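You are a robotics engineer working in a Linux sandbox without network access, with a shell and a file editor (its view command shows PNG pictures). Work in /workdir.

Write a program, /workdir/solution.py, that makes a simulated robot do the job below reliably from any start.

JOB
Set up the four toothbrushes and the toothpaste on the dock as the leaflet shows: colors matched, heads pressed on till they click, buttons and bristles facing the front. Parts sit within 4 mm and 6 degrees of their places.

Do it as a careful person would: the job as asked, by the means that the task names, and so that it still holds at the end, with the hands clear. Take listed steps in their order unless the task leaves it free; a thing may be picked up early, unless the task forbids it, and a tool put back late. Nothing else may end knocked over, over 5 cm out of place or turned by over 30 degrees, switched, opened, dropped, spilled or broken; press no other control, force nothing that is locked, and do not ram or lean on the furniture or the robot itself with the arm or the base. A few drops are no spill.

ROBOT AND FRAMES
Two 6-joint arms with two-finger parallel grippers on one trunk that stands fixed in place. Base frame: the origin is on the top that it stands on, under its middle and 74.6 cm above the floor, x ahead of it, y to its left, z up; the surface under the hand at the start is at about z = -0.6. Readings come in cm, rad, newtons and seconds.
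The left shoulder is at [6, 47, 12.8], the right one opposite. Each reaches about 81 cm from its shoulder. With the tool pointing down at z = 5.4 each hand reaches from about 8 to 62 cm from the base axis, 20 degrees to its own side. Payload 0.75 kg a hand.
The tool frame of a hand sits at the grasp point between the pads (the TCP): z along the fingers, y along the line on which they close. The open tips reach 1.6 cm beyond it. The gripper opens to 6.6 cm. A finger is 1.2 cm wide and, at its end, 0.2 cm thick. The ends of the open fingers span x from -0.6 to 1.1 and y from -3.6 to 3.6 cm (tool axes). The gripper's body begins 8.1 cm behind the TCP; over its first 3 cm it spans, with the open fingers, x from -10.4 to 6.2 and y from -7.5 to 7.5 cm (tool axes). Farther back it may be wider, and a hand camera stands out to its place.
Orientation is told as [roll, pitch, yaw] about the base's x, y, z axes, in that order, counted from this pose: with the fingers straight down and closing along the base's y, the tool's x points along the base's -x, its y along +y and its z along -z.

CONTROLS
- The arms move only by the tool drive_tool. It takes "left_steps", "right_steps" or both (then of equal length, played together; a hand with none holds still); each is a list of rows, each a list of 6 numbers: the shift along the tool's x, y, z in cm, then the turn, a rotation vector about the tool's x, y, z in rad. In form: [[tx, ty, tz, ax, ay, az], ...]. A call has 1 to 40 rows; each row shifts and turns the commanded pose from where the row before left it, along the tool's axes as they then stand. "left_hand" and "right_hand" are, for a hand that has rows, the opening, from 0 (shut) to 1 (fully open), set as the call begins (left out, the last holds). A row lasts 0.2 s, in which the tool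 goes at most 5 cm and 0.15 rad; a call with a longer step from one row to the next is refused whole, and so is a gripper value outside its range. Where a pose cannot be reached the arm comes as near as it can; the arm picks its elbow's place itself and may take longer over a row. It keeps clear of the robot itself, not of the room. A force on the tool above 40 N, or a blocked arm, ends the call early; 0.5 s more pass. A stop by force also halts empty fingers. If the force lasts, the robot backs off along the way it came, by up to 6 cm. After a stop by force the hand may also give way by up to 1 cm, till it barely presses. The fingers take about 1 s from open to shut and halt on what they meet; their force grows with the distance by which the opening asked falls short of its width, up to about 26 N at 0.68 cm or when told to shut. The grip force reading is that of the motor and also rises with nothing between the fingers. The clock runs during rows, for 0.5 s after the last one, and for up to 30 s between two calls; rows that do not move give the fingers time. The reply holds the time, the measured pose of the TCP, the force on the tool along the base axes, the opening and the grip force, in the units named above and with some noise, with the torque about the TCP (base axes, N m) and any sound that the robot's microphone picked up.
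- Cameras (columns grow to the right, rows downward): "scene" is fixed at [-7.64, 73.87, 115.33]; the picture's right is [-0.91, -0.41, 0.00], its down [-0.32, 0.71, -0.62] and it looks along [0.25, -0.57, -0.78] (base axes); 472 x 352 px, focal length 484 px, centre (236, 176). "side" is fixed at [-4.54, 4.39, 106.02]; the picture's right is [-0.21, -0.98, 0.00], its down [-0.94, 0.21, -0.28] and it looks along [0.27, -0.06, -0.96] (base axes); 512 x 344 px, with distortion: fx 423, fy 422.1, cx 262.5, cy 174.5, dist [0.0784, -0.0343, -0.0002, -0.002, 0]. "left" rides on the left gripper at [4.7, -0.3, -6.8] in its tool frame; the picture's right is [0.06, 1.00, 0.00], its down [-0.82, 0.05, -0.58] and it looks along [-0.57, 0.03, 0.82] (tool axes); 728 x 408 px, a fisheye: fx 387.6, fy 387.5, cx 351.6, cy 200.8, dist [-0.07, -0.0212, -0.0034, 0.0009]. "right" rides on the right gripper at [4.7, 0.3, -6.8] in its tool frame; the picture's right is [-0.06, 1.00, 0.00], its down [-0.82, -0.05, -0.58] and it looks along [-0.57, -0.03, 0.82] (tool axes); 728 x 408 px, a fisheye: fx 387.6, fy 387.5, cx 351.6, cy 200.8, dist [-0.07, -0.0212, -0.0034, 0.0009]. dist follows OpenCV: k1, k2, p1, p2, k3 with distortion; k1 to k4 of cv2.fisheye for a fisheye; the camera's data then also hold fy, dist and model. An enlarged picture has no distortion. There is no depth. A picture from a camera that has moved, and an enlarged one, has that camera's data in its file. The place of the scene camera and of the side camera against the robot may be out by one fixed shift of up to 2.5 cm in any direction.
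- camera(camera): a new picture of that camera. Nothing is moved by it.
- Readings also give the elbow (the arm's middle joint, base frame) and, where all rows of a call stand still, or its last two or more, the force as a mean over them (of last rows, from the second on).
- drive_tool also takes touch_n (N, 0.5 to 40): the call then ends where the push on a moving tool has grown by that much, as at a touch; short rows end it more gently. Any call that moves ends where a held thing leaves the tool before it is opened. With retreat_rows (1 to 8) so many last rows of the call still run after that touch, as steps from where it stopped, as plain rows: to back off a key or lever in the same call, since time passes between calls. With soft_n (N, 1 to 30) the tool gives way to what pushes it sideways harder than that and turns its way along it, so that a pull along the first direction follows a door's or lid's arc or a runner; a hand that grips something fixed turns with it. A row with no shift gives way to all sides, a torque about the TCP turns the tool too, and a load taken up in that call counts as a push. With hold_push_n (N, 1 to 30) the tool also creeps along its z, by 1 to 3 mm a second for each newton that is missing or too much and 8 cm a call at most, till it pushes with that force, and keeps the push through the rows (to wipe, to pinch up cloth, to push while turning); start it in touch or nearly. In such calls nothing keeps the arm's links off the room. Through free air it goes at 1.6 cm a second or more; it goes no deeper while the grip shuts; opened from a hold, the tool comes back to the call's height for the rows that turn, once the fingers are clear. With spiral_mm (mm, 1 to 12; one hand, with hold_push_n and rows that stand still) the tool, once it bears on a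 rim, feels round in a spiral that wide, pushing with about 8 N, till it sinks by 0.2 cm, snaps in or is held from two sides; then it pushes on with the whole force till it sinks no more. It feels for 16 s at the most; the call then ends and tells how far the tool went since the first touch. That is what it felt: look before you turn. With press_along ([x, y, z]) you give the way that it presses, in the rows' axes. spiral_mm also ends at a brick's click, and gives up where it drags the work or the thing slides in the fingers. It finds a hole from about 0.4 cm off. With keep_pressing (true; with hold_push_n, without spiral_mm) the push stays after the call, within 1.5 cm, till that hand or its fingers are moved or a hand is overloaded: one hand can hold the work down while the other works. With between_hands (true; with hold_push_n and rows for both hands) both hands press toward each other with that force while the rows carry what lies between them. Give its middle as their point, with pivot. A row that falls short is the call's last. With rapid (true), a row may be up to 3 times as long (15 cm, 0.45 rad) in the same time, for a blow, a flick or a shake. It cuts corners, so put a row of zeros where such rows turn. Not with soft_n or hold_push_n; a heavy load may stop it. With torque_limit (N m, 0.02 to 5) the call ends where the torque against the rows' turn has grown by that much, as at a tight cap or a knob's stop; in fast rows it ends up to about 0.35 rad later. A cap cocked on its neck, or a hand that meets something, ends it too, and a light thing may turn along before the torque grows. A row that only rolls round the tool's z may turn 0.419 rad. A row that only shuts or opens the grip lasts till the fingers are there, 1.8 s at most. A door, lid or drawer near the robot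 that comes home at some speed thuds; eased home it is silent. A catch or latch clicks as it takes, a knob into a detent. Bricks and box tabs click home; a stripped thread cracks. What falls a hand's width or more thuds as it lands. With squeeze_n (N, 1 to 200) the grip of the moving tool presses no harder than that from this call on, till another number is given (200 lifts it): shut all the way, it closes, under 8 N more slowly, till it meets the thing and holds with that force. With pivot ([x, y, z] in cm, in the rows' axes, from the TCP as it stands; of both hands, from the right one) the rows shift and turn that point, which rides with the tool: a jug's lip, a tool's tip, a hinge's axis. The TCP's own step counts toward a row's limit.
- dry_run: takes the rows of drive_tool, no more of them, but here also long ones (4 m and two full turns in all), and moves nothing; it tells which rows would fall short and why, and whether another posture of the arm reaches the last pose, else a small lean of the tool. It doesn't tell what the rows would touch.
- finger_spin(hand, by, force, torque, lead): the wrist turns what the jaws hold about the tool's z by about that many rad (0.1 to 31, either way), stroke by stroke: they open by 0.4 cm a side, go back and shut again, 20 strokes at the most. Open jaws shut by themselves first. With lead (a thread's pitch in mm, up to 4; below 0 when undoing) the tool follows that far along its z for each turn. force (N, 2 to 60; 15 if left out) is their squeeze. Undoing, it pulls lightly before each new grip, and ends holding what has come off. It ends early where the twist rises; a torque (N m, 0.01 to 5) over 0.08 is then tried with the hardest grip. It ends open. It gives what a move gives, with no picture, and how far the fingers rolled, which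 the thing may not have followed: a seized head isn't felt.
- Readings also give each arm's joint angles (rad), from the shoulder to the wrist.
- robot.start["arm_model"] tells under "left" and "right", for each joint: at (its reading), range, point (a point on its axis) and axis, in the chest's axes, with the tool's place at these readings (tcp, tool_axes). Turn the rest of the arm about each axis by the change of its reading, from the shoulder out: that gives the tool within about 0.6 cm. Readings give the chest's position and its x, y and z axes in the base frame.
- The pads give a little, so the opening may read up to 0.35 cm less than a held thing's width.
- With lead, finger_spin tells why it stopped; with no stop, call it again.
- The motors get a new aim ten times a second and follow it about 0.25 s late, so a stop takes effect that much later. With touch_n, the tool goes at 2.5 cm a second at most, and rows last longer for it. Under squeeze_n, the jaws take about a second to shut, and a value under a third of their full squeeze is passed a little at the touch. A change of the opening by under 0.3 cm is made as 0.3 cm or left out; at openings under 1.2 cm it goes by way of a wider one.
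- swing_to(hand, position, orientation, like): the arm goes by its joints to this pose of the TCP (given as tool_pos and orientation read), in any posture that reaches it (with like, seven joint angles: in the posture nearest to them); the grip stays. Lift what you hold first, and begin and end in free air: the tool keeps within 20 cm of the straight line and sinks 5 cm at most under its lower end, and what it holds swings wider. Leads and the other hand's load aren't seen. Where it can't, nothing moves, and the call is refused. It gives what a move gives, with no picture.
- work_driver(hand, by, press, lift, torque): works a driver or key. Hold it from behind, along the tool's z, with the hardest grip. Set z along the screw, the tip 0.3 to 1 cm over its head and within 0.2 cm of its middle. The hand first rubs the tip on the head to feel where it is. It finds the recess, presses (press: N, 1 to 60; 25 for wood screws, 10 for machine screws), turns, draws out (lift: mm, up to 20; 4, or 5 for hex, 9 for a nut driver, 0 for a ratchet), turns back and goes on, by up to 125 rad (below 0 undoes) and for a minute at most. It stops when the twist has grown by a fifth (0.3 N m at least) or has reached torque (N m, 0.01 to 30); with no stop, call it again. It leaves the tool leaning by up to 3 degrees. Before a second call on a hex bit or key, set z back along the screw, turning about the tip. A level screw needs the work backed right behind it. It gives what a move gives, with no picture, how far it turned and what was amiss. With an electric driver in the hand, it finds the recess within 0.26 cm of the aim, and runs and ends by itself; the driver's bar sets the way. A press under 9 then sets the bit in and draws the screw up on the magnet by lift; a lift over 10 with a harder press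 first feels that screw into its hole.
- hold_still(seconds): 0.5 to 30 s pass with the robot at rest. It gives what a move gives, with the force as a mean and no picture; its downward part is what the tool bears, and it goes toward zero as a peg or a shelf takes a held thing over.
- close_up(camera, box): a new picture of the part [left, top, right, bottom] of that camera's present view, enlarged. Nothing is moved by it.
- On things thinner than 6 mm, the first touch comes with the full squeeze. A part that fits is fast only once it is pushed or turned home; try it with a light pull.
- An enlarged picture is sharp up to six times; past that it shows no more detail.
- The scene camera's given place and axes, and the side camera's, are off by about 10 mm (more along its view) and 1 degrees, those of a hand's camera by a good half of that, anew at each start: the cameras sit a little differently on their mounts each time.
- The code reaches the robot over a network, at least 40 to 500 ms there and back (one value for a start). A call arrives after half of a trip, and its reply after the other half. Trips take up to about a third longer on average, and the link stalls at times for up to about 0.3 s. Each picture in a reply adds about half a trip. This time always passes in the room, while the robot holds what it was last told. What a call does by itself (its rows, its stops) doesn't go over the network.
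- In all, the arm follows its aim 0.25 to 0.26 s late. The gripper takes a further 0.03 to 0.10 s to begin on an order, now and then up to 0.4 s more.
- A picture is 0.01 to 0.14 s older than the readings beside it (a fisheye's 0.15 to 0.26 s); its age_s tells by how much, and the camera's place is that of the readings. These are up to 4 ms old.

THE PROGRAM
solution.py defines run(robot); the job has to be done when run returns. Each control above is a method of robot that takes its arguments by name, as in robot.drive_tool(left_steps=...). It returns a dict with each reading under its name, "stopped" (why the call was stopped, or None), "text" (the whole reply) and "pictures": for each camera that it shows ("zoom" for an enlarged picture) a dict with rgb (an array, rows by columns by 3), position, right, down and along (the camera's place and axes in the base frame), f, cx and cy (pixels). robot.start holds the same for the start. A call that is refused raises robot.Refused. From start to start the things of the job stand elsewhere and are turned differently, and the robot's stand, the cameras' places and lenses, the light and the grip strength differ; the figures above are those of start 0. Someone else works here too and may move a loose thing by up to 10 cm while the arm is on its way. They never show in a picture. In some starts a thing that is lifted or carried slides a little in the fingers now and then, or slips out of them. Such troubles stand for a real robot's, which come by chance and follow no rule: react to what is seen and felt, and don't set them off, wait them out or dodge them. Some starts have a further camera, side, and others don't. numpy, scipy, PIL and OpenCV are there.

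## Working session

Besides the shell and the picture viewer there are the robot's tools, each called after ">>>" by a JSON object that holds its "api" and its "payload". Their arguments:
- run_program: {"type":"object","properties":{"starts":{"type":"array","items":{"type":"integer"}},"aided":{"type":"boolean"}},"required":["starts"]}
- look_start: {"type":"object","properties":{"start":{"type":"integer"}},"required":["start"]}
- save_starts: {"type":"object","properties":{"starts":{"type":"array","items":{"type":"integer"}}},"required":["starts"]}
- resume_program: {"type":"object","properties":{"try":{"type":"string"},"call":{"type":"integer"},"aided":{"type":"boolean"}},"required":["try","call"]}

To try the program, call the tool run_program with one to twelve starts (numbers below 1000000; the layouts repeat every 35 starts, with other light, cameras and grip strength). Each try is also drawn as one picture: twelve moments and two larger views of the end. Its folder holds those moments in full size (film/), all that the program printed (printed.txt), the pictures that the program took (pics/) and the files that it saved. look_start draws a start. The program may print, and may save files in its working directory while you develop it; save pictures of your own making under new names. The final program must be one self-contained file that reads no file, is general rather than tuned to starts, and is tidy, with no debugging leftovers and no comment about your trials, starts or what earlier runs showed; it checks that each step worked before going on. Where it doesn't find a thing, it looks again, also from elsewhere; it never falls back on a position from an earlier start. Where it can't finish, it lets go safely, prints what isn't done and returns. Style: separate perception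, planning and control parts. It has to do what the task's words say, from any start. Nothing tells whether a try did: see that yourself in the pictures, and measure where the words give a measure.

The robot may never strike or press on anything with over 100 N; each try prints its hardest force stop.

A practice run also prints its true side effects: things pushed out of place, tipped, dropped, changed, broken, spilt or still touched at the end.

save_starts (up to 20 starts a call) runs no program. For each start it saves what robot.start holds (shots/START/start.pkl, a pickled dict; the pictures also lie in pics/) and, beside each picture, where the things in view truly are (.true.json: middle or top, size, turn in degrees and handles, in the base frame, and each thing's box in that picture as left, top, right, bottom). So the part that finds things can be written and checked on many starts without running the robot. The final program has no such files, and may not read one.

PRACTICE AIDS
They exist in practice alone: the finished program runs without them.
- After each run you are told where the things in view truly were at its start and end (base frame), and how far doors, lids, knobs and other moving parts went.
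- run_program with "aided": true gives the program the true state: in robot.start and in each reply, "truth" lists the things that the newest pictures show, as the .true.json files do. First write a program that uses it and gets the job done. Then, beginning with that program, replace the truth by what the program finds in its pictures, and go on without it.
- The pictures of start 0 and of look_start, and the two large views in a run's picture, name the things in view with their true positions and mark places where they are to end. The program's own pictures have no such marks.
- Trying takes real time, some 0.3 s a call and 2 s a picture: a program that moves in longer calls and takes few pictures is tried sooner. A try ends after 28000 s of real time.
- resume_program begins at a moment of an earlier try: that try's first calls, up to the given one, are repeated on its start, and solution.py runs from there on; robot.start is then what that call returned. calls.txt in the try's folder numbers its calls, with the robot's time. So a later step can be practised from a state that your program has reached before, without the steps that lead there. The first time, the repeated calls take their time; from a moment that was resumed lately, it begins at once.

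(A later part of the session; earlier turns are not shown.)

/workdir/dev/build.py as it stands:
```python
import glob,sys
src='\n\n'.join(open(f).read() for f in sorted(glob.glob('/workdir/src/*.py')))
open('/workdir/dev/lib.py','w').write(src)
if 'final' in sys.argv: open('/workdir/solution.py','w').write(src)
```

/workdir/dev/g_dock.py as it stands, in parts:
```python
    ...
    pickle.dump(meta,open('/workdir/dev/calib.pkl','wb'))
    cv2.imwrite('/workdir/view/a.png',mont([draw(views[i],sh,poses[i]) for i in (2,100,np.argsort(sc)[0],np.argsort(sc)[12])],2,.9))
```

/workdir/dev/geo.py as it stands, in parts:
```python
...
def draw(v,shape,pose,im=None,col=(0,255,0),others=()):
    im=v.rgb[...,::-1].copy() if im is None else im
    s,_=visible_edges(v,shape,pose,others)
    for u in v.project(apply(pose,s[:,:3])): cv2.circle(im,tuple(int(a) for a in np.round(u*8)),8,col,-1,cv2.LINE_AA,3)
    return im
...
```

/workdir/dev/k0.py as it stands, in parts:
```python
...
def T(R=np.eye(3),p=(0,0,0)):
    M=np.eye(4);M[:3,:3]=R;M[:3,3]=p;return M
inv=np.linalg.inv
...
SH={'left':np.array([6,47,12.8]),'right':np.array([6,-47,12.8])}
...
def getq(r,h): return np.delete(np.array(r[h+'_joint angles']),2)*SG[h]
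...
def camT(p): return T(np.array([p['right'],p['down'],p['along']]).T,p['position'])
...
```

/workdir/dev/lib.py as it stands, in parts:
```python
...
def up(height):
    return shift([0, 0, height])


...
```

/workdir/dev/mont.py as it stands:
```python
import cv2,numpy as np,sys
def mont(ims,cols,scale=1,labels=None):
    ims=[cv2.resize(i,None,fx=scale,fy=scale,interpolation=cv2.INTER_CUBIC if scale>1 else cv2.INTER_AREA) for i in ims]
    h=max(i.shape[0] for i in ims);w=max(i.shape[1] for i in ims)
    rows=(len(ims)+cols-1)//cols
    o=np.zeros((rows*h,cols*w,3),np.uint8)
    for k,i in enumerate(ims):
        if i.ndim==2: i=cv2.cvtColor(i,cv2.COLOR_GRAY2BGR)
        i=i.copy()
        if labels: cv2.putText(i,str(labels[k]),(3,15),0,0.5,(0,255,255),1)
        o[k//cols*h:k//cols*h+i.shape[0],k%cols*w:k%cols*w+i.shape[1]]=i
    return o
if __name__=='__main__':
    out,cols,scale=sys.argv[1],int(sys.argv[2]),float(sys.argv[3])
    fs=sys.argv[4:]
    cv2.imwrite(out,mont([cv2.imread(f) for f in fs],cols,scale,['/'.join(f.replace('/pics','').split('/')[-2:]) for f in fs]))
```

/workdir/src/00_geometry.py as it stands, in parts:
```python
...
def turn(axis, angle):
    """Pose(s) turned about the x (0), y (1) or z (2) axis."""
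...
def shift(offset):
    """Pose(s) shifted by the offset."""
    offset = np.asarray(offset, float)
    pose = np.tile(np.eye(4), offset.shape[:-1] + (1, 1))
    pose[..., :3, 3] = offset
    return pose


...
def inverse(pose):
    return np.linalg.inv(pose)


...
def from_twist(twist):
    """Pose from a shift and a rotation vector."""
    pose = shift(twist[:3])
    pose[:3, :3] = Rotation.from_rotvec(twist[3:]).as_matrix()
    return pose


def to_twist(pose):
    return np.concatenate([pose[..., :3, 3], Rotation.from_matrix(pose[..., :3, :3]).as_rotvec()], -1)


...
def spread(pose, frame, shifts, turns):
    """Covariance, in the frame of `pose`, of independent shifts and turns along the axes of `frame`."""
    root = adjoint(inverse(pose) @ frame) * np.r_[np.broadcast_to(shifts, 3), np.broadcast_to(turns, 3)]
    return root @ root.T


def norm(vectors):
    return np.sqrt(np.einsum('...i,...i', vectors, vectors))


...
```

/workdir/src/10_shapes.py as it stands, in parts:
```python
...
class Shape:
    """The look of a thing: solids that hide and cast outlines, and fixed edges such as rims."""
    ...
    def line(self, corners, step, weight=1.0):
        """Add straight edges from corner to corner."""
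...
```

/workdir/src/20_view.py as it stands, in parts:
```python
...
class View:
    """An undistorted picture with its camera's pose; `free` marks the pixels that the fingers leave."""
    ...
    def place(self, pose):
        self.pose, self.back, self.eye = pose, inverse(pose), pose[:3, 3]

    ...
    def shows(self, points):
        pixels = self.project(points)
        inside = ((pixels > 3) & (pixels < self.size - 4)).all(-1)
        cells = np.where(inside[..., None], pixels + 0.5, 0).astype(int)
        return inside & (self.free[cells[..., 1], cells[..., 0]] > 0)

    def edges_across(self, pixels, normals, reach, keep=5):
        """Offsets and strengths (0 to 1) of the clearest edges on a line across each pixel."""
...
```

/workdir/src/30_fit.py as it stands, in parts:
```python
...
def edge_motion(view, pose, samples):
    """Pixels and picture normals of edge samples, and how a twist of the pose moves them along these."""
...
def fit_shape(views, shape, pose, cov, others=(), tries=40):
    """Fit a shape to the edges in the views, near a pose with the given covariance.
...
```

```bash
cd /workdir
cat > src/05_arm.py <<'E'
# Joint angles are kept in the right arm's sense; MIRROR turns an arm's readings into that.
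SIDES = ('left', 'right')
MIRROR = {'left': np.array([-1, 1, 1, -1, 1, -1]), 'right': np.ones(6)}
JOINT_LOW = np.array([-3.054, -1.815, 0.035, -3.054, -1.832, -3.054])
JOINT_HIGH = np.array([3.054, 1.221, 3.106, 3.054, 2.199, 3.054])
UPPER_ARM, FOREARM, HAND_LENGTH = np.array([5.955, 0, 30.0]), 30.0, 19.97
FULL_OPENING = 6.6
DOWN = turn(1, np.pi)


def link_frames(shoulder, q):
    """Poses of the elbow, the wrist and the tool for joint angles (... x 6)."""
    elbow = shift(shoulder) @ turn(2, q[..., 0]) @ turn(1, q[..., 1]) @ shift(UPPER_ARM)
    wrist = elbow @ turn(1, q[..., 2] - np.pi / 2) @ shift([FOREARM, 0, 0]) @ turn(0, q[..., 3])
    tool = wrist @ turn(1, q[..., 4]) @ turn(0, q[..., 5]) @ (turn(1, np.pi / 2) @ up(HAND_LENGTH))
    return elbow, wrist, tool


def joint_angles(shoulder, tool, bend):
    """Joint angles for tool poses, with the wrist bent the way of `bend` (1 or -1); nan if out of reach."""
    wrist = tool[..., :3, 3] - HAND_LENGTH * tool[..., :3, 2] - shoulder
    upper, crook, span = norm(UPPER_ARM), np.arctan2(UPPER_ARM[0], UPPER_ARM[2]), norm(wrist)
    span = np.where((span > 5) & (span < upper + FOREARM), span, np.nan)
    q0 = np.arctan2(wrist[..., 1], wrist[..., 0])
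    q1 = (np.arccos(wrist[..., 2] / span) - crook
          - np.arccos((upper ** 2 + span ** 2 - FOREARM ** 2) / (2 * upper * span)))
    q2 = np.arccos((span ** 2 - upper ** 2 - FOREARM ** 2) / (2 * upper * FOREARM)) + crook
    rest = turn(1, np.pi / 2 - q1 - q2) @ turn(2, -q0) @ tool @ turn(1, -np.pi / 2)
    return np.stack([q0, q1, q2, np.arctan2(bend * rest[..., 1, 0], -bend * rest[..., 2, 0]),
                     bend * np.arccos(np.clip(rest[..., 0, 0], -1, 1)),
                     np.arctan2(bend * rest[..., 0, 1], bend * rest[..., 0, 2])], -1)
E
python3 dev/build.py; cd dev
cat > cal2.py <<'E'
from geo import *
M=pickle.load(open('calib.pkl','rb'))
out={}
for no in (0,5,10,23):
  for h in SIDES:
    L=[m for m in M if m['no']==no and m['h']==h]
    q=np.array([m['q'] for m in L]);cam=np.array([m['cam'] for m in L]);rel=np.array([m['rel'] for m in L])
    W=np.array([np.linalg.inv(np.linalg.cholesky(m['cov']*.1+np.diag([.03,.03,.03,.001,.001,.001])**2)) for m in L])
    nom=inverse(link_frames(k0.SH[h],q)[2])@cam
    def res(x):
        D=L[0]['truth']@from_twist(x[:6])
        e=to_twist(inverse(link_frames(k0.SH[h],q+x[12:])[2]@nom@from_twist(x[6:12])@rel)@D)
        return np.r_[(W@e[...,None]).ravel(),x/np.r_[[.05,.05,.05,.0005,.0005,.01],[1]*3,[.05]*3,[.1]*6]]
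    x=least_squares(res,np.zeros(18)).x
    out[no,h]=dict(dq=x[12:],dm=from_twist(x[6:12]),nom=from_twist(np.median(to_twist(nom),0)),dock=L[0]['truth']@from_twist(x[:6]))
    print(no,h,x[:6],to_twist(out[no,h]['nom']))
pickle.dump(out,open('cal.pkl','wb'))
E
python3 cal2.py
cat >> geo.py <<'E'
def calview(no,l):
    C=pickle.load(open('/workdir/dev/cal.pkl','rb'))[no,l['h']];h=l['h'];q=k0.getq(l['r'],h)
    v=View(l['p'],link_frames(k0.SH[h],q+C['dq'])[2]@inverse(link_frames(k0.SH[h],q)[2])@k0.camT(l['p'])@C['dm']);v.mount=C['nom']@C['dm'];v.tag=l.get('tag');v.width=l['r'][h+'_width']
    return v
def loadviews(run,no):
    D=pickle.load(open(f'/workdir/runs/{run}_start{no}/log.pkl','rb'))
    return [calview(no,l) for l in D['log']],D['start']['truth']
E
cat > g_fing.py <<'E'
from geo import *
# finger edges in tool frame, camera fixed by calibration
def make(p,w):
    s=Shape()
    for sg in (1,-1):
        y=w/2+p['y']
        A=np.array([p['xf'],sg*(y+p['t']),p['z']]);B=np.array([p['xf'],sg*y,p['z']]);C=np.array([p['xb'],sg*(y+p['yb']),p['zb']])
        s.line([A+3*np.array([.275,sg*p['so'],-1]),A],.15).line([A,B,C],.05).line([C,C+3*np.array([-p['sb'],sg*p['si'],-1])],.15)
    return s
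P=dict(y=0,t=.2,z=1.6,zb=1.6,yb=0,xf=.8,xb=-.2,so=.48,sb=.44,si=.1)
V=[]
for no in (0,5,10,23):
    v,_=loadviews('006',no);V+=v[::4]
v,_=loadviews('007',0);own=[a for a in v if a.tag.startswith('own')];V+=own[:2]*8
for v in V: v.place(v.mount)
names=list(P);x=np.array(list(P.values()))
for sig in (12,10,8,6,5,4,3,3):
    A=[];b=[]
    for v in V:
        e=make(dict(zip(names,x)),v.width).marks;ok=v.shows(e[:,:3])
        px,n,J=edge_motion(v,np.eye(4),e[ok]);off,st=v.edges_across(px,n,int(3*sig+3))
        w=st**8*np.exp(-.5*(off/sig)**2);k=w.argmax(1);r=off[np.arange(len(k)),k];w=np.sqrt(w.max(1))
        G=np.stack([((make(dict(zip(names,x+1e-5*d)),v.width).marks[ok,:3]-e[ok,:3])/1e-5*J[:,:3]).sum(1) for d in np.eye(len(x))],1)
        A.append(G*w[:,None]);b.append(r*w)
    A=np.vstack(A);b=np.concatenate(b);x+=np.linalg.solve(A.T@A+np.eye(len(x))*1e3,A.T@b)
    print(b.std(),dict(zip(names,np.round(x,3).tolist())))
P=dict(zip(names,x))
for v in V[:62:4]:
    f=fit_shape([v],make(P,v.width),np.eye(4),spread(np.eye(4),np.eye(4),.2,.002));print(round(f.score,2),to_twist(f.pose))
cv2.imwrite('/workdir/view/a.png',mont([draw(v,make(P,v.width),np.eye(4)) for v in (V[0],V[20],own[0],own[2])],2,.7))
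E
python3 g_fing.py
```

```text
0 left [ 0.006  0.001 -0.08  -0.001 -0.     0.007] [ 4.614 -0.426 -6.921 -0.491 -0.462  1.458]
0 right [ 0.449 -0.123 -0.05  -0.     0.002 -0.001] [ 4.739  0.291 -6.962 -0.469 -0.499  1.574]
5 left [ 0.004 -0.007  0.12   0.    -0.004 -0.003] [ 4.623 -0.436 -6.92  -0.491 -0.462  1.46 ]
5 right [-0.324 -0.422  0.139  0.001 -0.002 -0.009] [ 4.738  0.307 -6.979 -0.469 -0.499  1.575]
10 left [ 0.221  0.194  0.253  0.004  0.001 -0.009] [ 4.621 -0.434 -6.921 -0.491 -0.463  1.459]
10 right [ 0.208 -0.114 -0.153 -0.001  0.002 -0.002] [ 4.732  0.299 -6.96  -0.47  -0.499  1.576]
23 left [-0.003  0.002 -0.083 -0.    -0.     0.007] [ 4.619 -0.428 -6.917 -0.491 -0.462  1.459]
23 right [ 0.215 -0.173 -0.209  0.     0.     0.011] [ 4.741  0.305 -6.973 -0.469 -0.499  1.576]
4.829271 {'y': 0.029, 't': 0.101, 'z': 1.655, 'zb': 1.511, 'yb': -0.052, 'xf': 0.803, 'xb': -0.117, 'so': 0.247, 'sb': 0.392, 'si': 0.101}
3.8677762 {'y': 0.059, 't': 0.163, 'z': 1.748, 'zb': 1.465, 'yb': -0.096, 'xf': 0.742, 'xb': -0.101, 'so': 0.252, 'sb': 0.376, 'si': 0.104}
3.4000363 {'y': 0.073, 't': 0.163, 'z': 1.784, 'zb': 1.449, 'yb': -0.115, 'xf': 0.72, 'xb': -0.1, 'so': 0.265, 'sb': 0.378, 'si': 0.109}
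2.866329 {'y': 0.069, 't': 0.17, 'z': 1.773, 'zb': 1.455, 'yb': -0.108, 'xf': 0.716, 'xb': -0.108, 'so': 0.28, 'sb': 0.374, 'si': 0.11}
2.5404315 {'y': 0.062, 't': 0.175, 'z': 1.753, 'zb': 1.471, 'yb': -0.095, 'xf': 0.718, 'xb': -0.12, 'so': 0.294, 'sb': 0.362, 'si': 0.106}
2.1568522 {'y': 0.056, 't': 0.18, 'z': 1.737, 'zb': 1.481, 'yb': -0.086, 'xf': 0.719, 'xb': -0.126, 'so': 0.308, 'sb': 0.353, 'si': 0.103}
1.6753432 {'y': 0.045, 't': 0.192, 'z': 1.706, 'zb': 1.492, 'yb': -0.071, 'xf': 0.724, 'xb': -0.135, 'so': 0.328, 'sb': 0.336, 'si': 0.098}
1.642445 {'y': 0.039, 't': 0.198, 'z': 1.688, 'zb': 1.508, 'yb': -0.059, 'xf': 0.726, 'xb': -0.148, 'so': 0.343, 'sb': 0.312, 'si': 0.09}
0.49 [ 0.137 -0.007  0.004 -0.     0.001  0.001]
0.49 [ 0.147 -0.003  0.007 -0.     0.001  0.   ]
0.63 [ 0.001 -0.047  0.094 -0.001  0.002  0.003]
0.66 [ 0.004 -0.033  0.028 -0.004  0.002  0.005]
0.52 [ 0.153  0.024 -0.033  0.002  0.001 -0.001]
0.55 [ 0.146  0.022 -0.035  0.002  0.001 -0.002]
0.54 [ 0.101  0.     0.01  -0.001  0.002  0.   ]
0.53 [ 0.089  0.004  0.008 -0.001  0.001 -0.001]
0.38 [ 0.574 -0.056 -0.014  0.     0.     0.002]
0.44 [ 0.163  0.256  0.567  0.001  0.001 -0.   ]
0.51 [0.127 0.028 0.045 0.    0.001 0.   ]
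0.52 [0.135 0.029 0.048 0.    0.001 0.   ]
0.63 [-0.014  0.022 -0.009  0.005  0.001 -0.006]
0.64 [-0.018  0.022 -0.012  0.005  0.001 -0.006]
0.73 [-0.011  0.011  0.033  0.003  0.002 -0.004]
0.6 [ 0.009 -0.037  0.026 -0.004  0.001  0.003]
```

View /workdir/view/a.png

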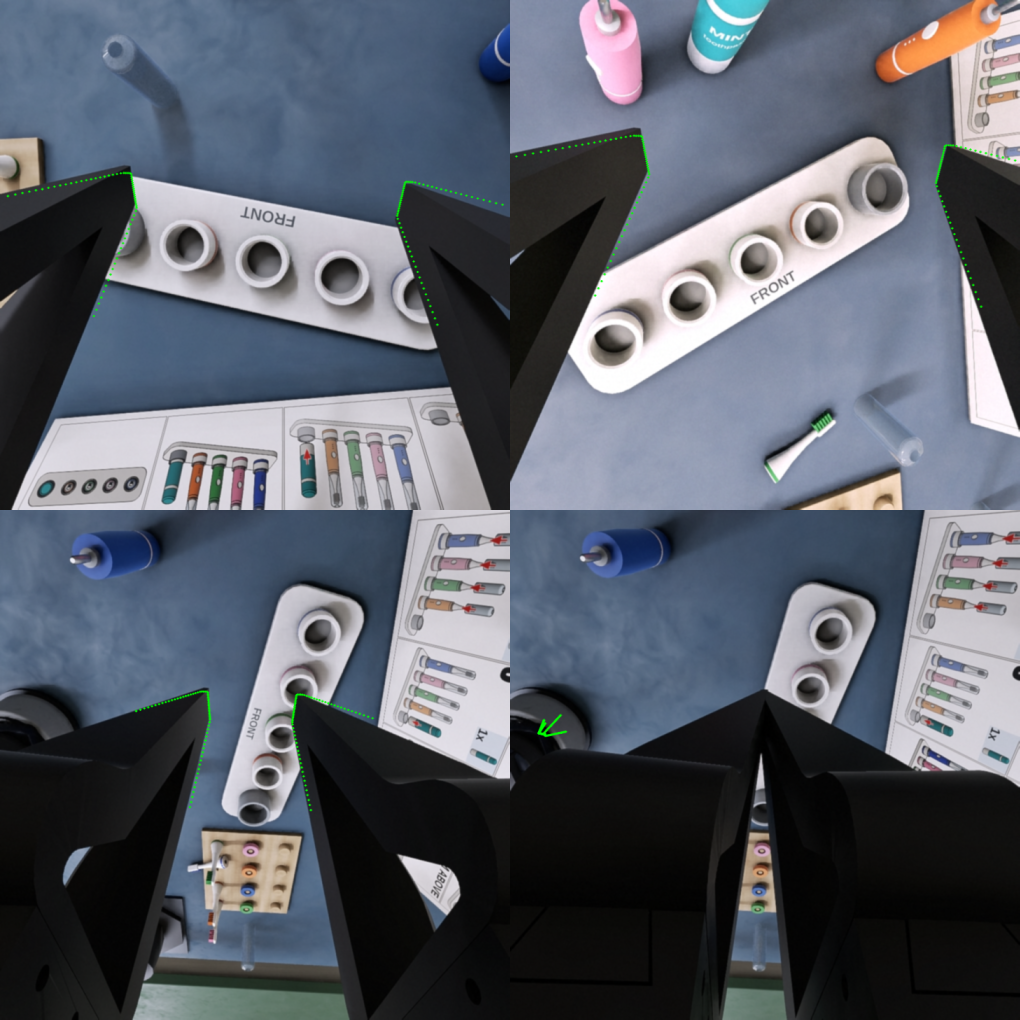

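```bash
cd /workdir/dev
cat > cal3.py <<'E'
from geo import *
M=pickle.load(open('calib.pkl','rb'))
groups=dict(base=[.5]*3,btilt=[.01]*2,link=[.5]*3,gain=[.02]*6,sin=[.01]*12,sin2=[.005]*12,flex=[.02]*4,back=[.003]*6,scale=[.01],f=[.01],twist=[.01]*4)
def run(no,h,use):
    L=[m for m in M if m['no']==no and m['h']==h]
    q=np.array([m['q'] for m in L]);cam=np.array([m['cam'] for m in L]);rel=np.array([m['rel'] for m in L])
    cmd=np.array([m['cmd'] for m in L]);dr=np.sign(np.diff(np.vstack([[0,-.7,1.7,0,1.7,0],cmd]),axis=0))
    W=np.array([np.linalg.inv(np.linalg.cholesky(m['cov']*.15+np.diag([.03,.03,.03,.001,.001,.001])**2)) for m in L])
    el,wr,tl=link_frames(k0.SH[h],q);nom=inverse(tl)@cam
    rad=np.c_[np.cos(q[:,0]),np.sin(q[:,0]),0*q[:,0]];r=lambda p:((p-k0.SH[h])*rad).sum(1)
    com=wr[:,:3,3]+10*tl[:,:3,2];tq=np.cross(tl[:,:3,2],[0,0,-1])
    ax5=wr[:,:3,1];ax4=wr[:,:3,0]
    tau=np.c_[(.9*r(el[:,:3,3])+.5*r(wr[:,:3,3])+.6*r(com))/80,(.5*r(wr[:,:3,3])+.6*r(com)-1.1*r(el[:,:3,3]))/35,(tq*ax4).sum(1),(tq*ax5).sum(1)]
    sig=np.r_[[.03,.03,.03,.0003,.0003,.005],[1]*3,[.05]*3,[.1]*6,sum([groups[g] for g in use],[])]
    def res(x):
        p={g:np.zeros(len(v)) for g,v in groups.items()};i=18
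        for g in use: p[g]=x[i:i+len(groups[g])];i+=len(groups[g])
        D=L[0]['truth']@from_twist(x[:6])
        Q=q+x[12:18]+p['gain']*(q-[0,0,1.5,0,1.5,0])+p['sin'][:6]*np.sin(q)+p['sin'][6:]*np.cos(q)+p['sin2'][:6]*np.sin(2*q)+p['sin2'][6:]*np.cos(2*q)+p['back']*dr
        Q[:,1:5]+=p['flex']*tau;tw=p['twist']
        e=shift(k0.SH[h])@from_twist(np.r_[p['base'],p['btilt'],0])@turn(2,Q[:,0])@turn(0,tw[0])@turn(1,Q[:,1])@shift(UPPER_ARM*(1+p['scale'][0]+p['link'][0]/30))@turn(2,tw[1])
        t=e@turn(1,Q[:,2]-np.pi/2)@shift([30*(1+p['scale'][0])+p['link'][1],p['link'][2],0])@turn(0,Q[:,3])@turn(2,tw[2])@turn(1,Q[:,4])@turn(2,tw[3])@turn(0,Q[:,5])@turn(1,np.pi/2)@up(19.97)
        R=rel.copy();R[:,2,3]*=1+p['f'][0]
        e=to_twist(inverse(t@nom@from_twist(x[6:12])@R)@D)
        return np.r_[(W@e[...,None]).ravel(),x/sig]
    s=least_squares(res,np.zeros(len(sig)),x_scale=sig);J=s.jac*sig
    return s.cost+.5*np.linalg.slogdet(J.T@J)[1],s.x
if __name__=='__main__':
  for use in [[]]+[[g] for g in groups]+[['back','flex',g] for g in groups if g not in('back','flex')]+[['back','flex','base',g] for g in groups if g not in('back','flex','base')]:
    c=[run(no,h,use)[0] for no in (0,5,10,23) for h in SIDES];print(use,np.round(c),round(sum(c)))
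  for no in (0,5,10,23):
    for h in SIDES:
        x=run(no,h,['back','flex','base','gain'])[1];print(np.round(x[12:18]*1e3),np.round(x[18:24]*1e3,1),np.round(x[24:28]*1e3),np.round(x[28:31],2),np.round(x[31:]*1e3))
E
python3 cal3.py
```

```text
[] [217. 300. 320. 454. 542. 350. 203. 302.] 2689
['base'] [220. 181. 319. 298. 475. 307. 205. 245.] 2252
['btilt'] [204. 296. 231. 408. 355. 337. 205. 300.] 2335
['link'] [224. 210. 319. 327. 475. 329. 211. 267.] 2363
['gain'] [220. 283. 317. 401. 449. 354. 211. 276.] 2512
['sin'] [228. 284. 310. 385. 451. 346. 216. 267.] 2489
['sin2'] [237. 288. 321. 390. 512. 347. 218. 268.] 2581
['flex'] [218. 273. 312. 400. 461. 358. 208. 273.] 2503
['back'] [224. 302. 301. 432. 390. 344. 215. 264.] 2472
['scale'] [220. 242. 322. 366. 502. 331. 206. 269.] 2457
['f'] [219. 288. 317. 429. 530. 352. 202. 303.] 2640
['twist'] [224. 281. 326. 446. 501. 348. 210. 302.] 2637
['back', 'flex', 'base'] [219. 190. 299. 275. 355. 304. 218. 212.] 2071
['back', 'flex', 'btilt'] [207. 281. 211. 366. 284. 325. 220. 227.] 2122
['back', 'flex', 'link'] [223. 229. 297. 303. 354. 324. 223. 216.] 2170
['back', 'flex', 'gain'] [222. 295. 292. 386. 372. 347. 226. 228.] 2368
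['back', 'flex', 'sin'] [231. 298. 294. 377. 359. 328. 232. 226.] 2345
['back', 'flex', 'sin2'] [230. 299. 302. 380. 360. 325. 232. 226.] 2355
['back', 'flex', 'scale'] [219. 251. 296. 326. 355. 329. 219. 213.] 2207
['back', 'flex', 'f'] [220. 281. 296. 384. 364. 342. 218. 226.] 2331
['back', 'flex', 'twist'] [227. 279. 297. 379. 359. 321. 227. 230.] 2319
['back', 'flex', 'base', 'btilt'] [207. 187. 215. 241. 268. 294. 219. 215.] 1847
['back', 'flex', 'base', 'link'] [225. 185. 301. 263. 354. 304. 224. 216.] 2072
['back', 'flex', 'base', 'gain'] [224. 199. 297. 272. 364. 316. 230. 223.] 2125
['back', 'flex', 'base', 'sin'] [233. 201. 298. 260. 351. 299. 236. 220.] 2098
['back', 'flex', 'base', 'sin2'] [233. 203. 307. 266. 354. 294. 236. 222.] 2113
['back', 'flex', 'base', 'scale'] [221. 190. 300. 277. 356. 305. 220. 212.] 2080
['back', 'flex', 'base', 'f'] [220. 189. 300. 271. 353. 305. 218. 213.] 2070
['back', 'flex', 'base', 'twist'] [227. 189. 301. 281. 349. 289. 228. 218.] 2082
[  4.   4.   5. -24.   3.  29.] [-0.4 -0.3 -0.1 -1.1  0.3  0.1] [-0. -5.  3.  1.] [0.2  0.24 0.1 ] [-0. -3. -2.  5. -2. -1.]
[  5.   7.  -1. -48.  26. -36.] [-0.1 -0.2 -0.  -0.4 -0.2 -0.1] [-9.  8. -1.  3.] [0.34 0.52 0.14] [ 2.  6. -2. -4.  0.  0.]
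[  8.   8.   5.  -7.  22. -37.] [-0.3 -0.6 -0.8 -0.9 -1.1 -0.6] [-12. -20. -10.   1.] [-0.03 -0.07 -0.05] [ 4.  9.  2. -9.  0.  1.]
[ 29.  12.  -7. -91.  30.  37.] [-0.1  0.3  0.1 -1.1 -0.1 -1. ] [-19.   4.  -1.   3.] [ 0.7   0.55 -0.1 ] [ 2. 12. -3. -4. -1.  1.]
[ -6. -11.  -1.  13. -21.  56.] [-0.1 -0.6 -1.1 -1.8 -0.7 -1.5] [ 7.  0. -2.  1.] [-0.34 -0.   -0.07] [ 1. -5. -0. -5. -1.  0.]
[ 22.  15. -13. -58.  17. -35.] [ 0.   0.1 -0.1 -1.3 -0.4 -0.3] [-1.  3.  2.  2.] [0.2  0.12 0.33] [-2. -0.  0.  2.  1. -0.]
[  3.   4.  -4. -12.   9.  -3.] [-0.4 -0.1 -0.2 -0.7  0.2  0.2] [-7.  2. -2.  1.] [0.25 0.21 0.05] [ 2.  3. -0.  0.  1.  0.]
[ -4.  10.   2.  10. -32. -15.] [-0.2 -1.2 -0.8 -1.3 -0.2 -0. ] [-17.   4.  -4.  -4.] [-0.52  0.02  0.16] [-1. 11. -2. -1. -2.  0.]
```

```bash
cd /workdir && ls . src dev runs | head -120 && wc -l src/* dev/*.py
```

```text
.:
dev
pics
runs
shots
solution.py
src
start0
view

dev:
__pycache__
build.py
cal.pkl
cal1.py
cal2.py
cal3.py
calib.pkl
g_dock.py
g_fing.py
geo.py
k0.py
layouts.py
lib.py
mont.py

runs:
003_start5
004_start5
006_start0
006_start10
006_start23
006_start5
007_start0
007_start10
007_start5
008_start10
008_start23

src:
00_geometry.py
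05_arm.py
10_shapes.py
20_view.py
30_fit.py
   93 src/00_geometry.py
   31 src/05_arm.py
   84 src/10_shapes.py
   44 src/20_view.py
   76 src/30_fit.py
    4 dev/build.py
   44 dev/cal1.py
   17 dev/cal2.py
   33 dev/cal3.py
   41 dev/g_dock.py
   30 dev/g_fing.py
   39 dev/geo.py
   62 dev/k0.py
   16 dev/layouts.py
  336 dev/lib.py
   16 dev/mont.py
  966 total
```

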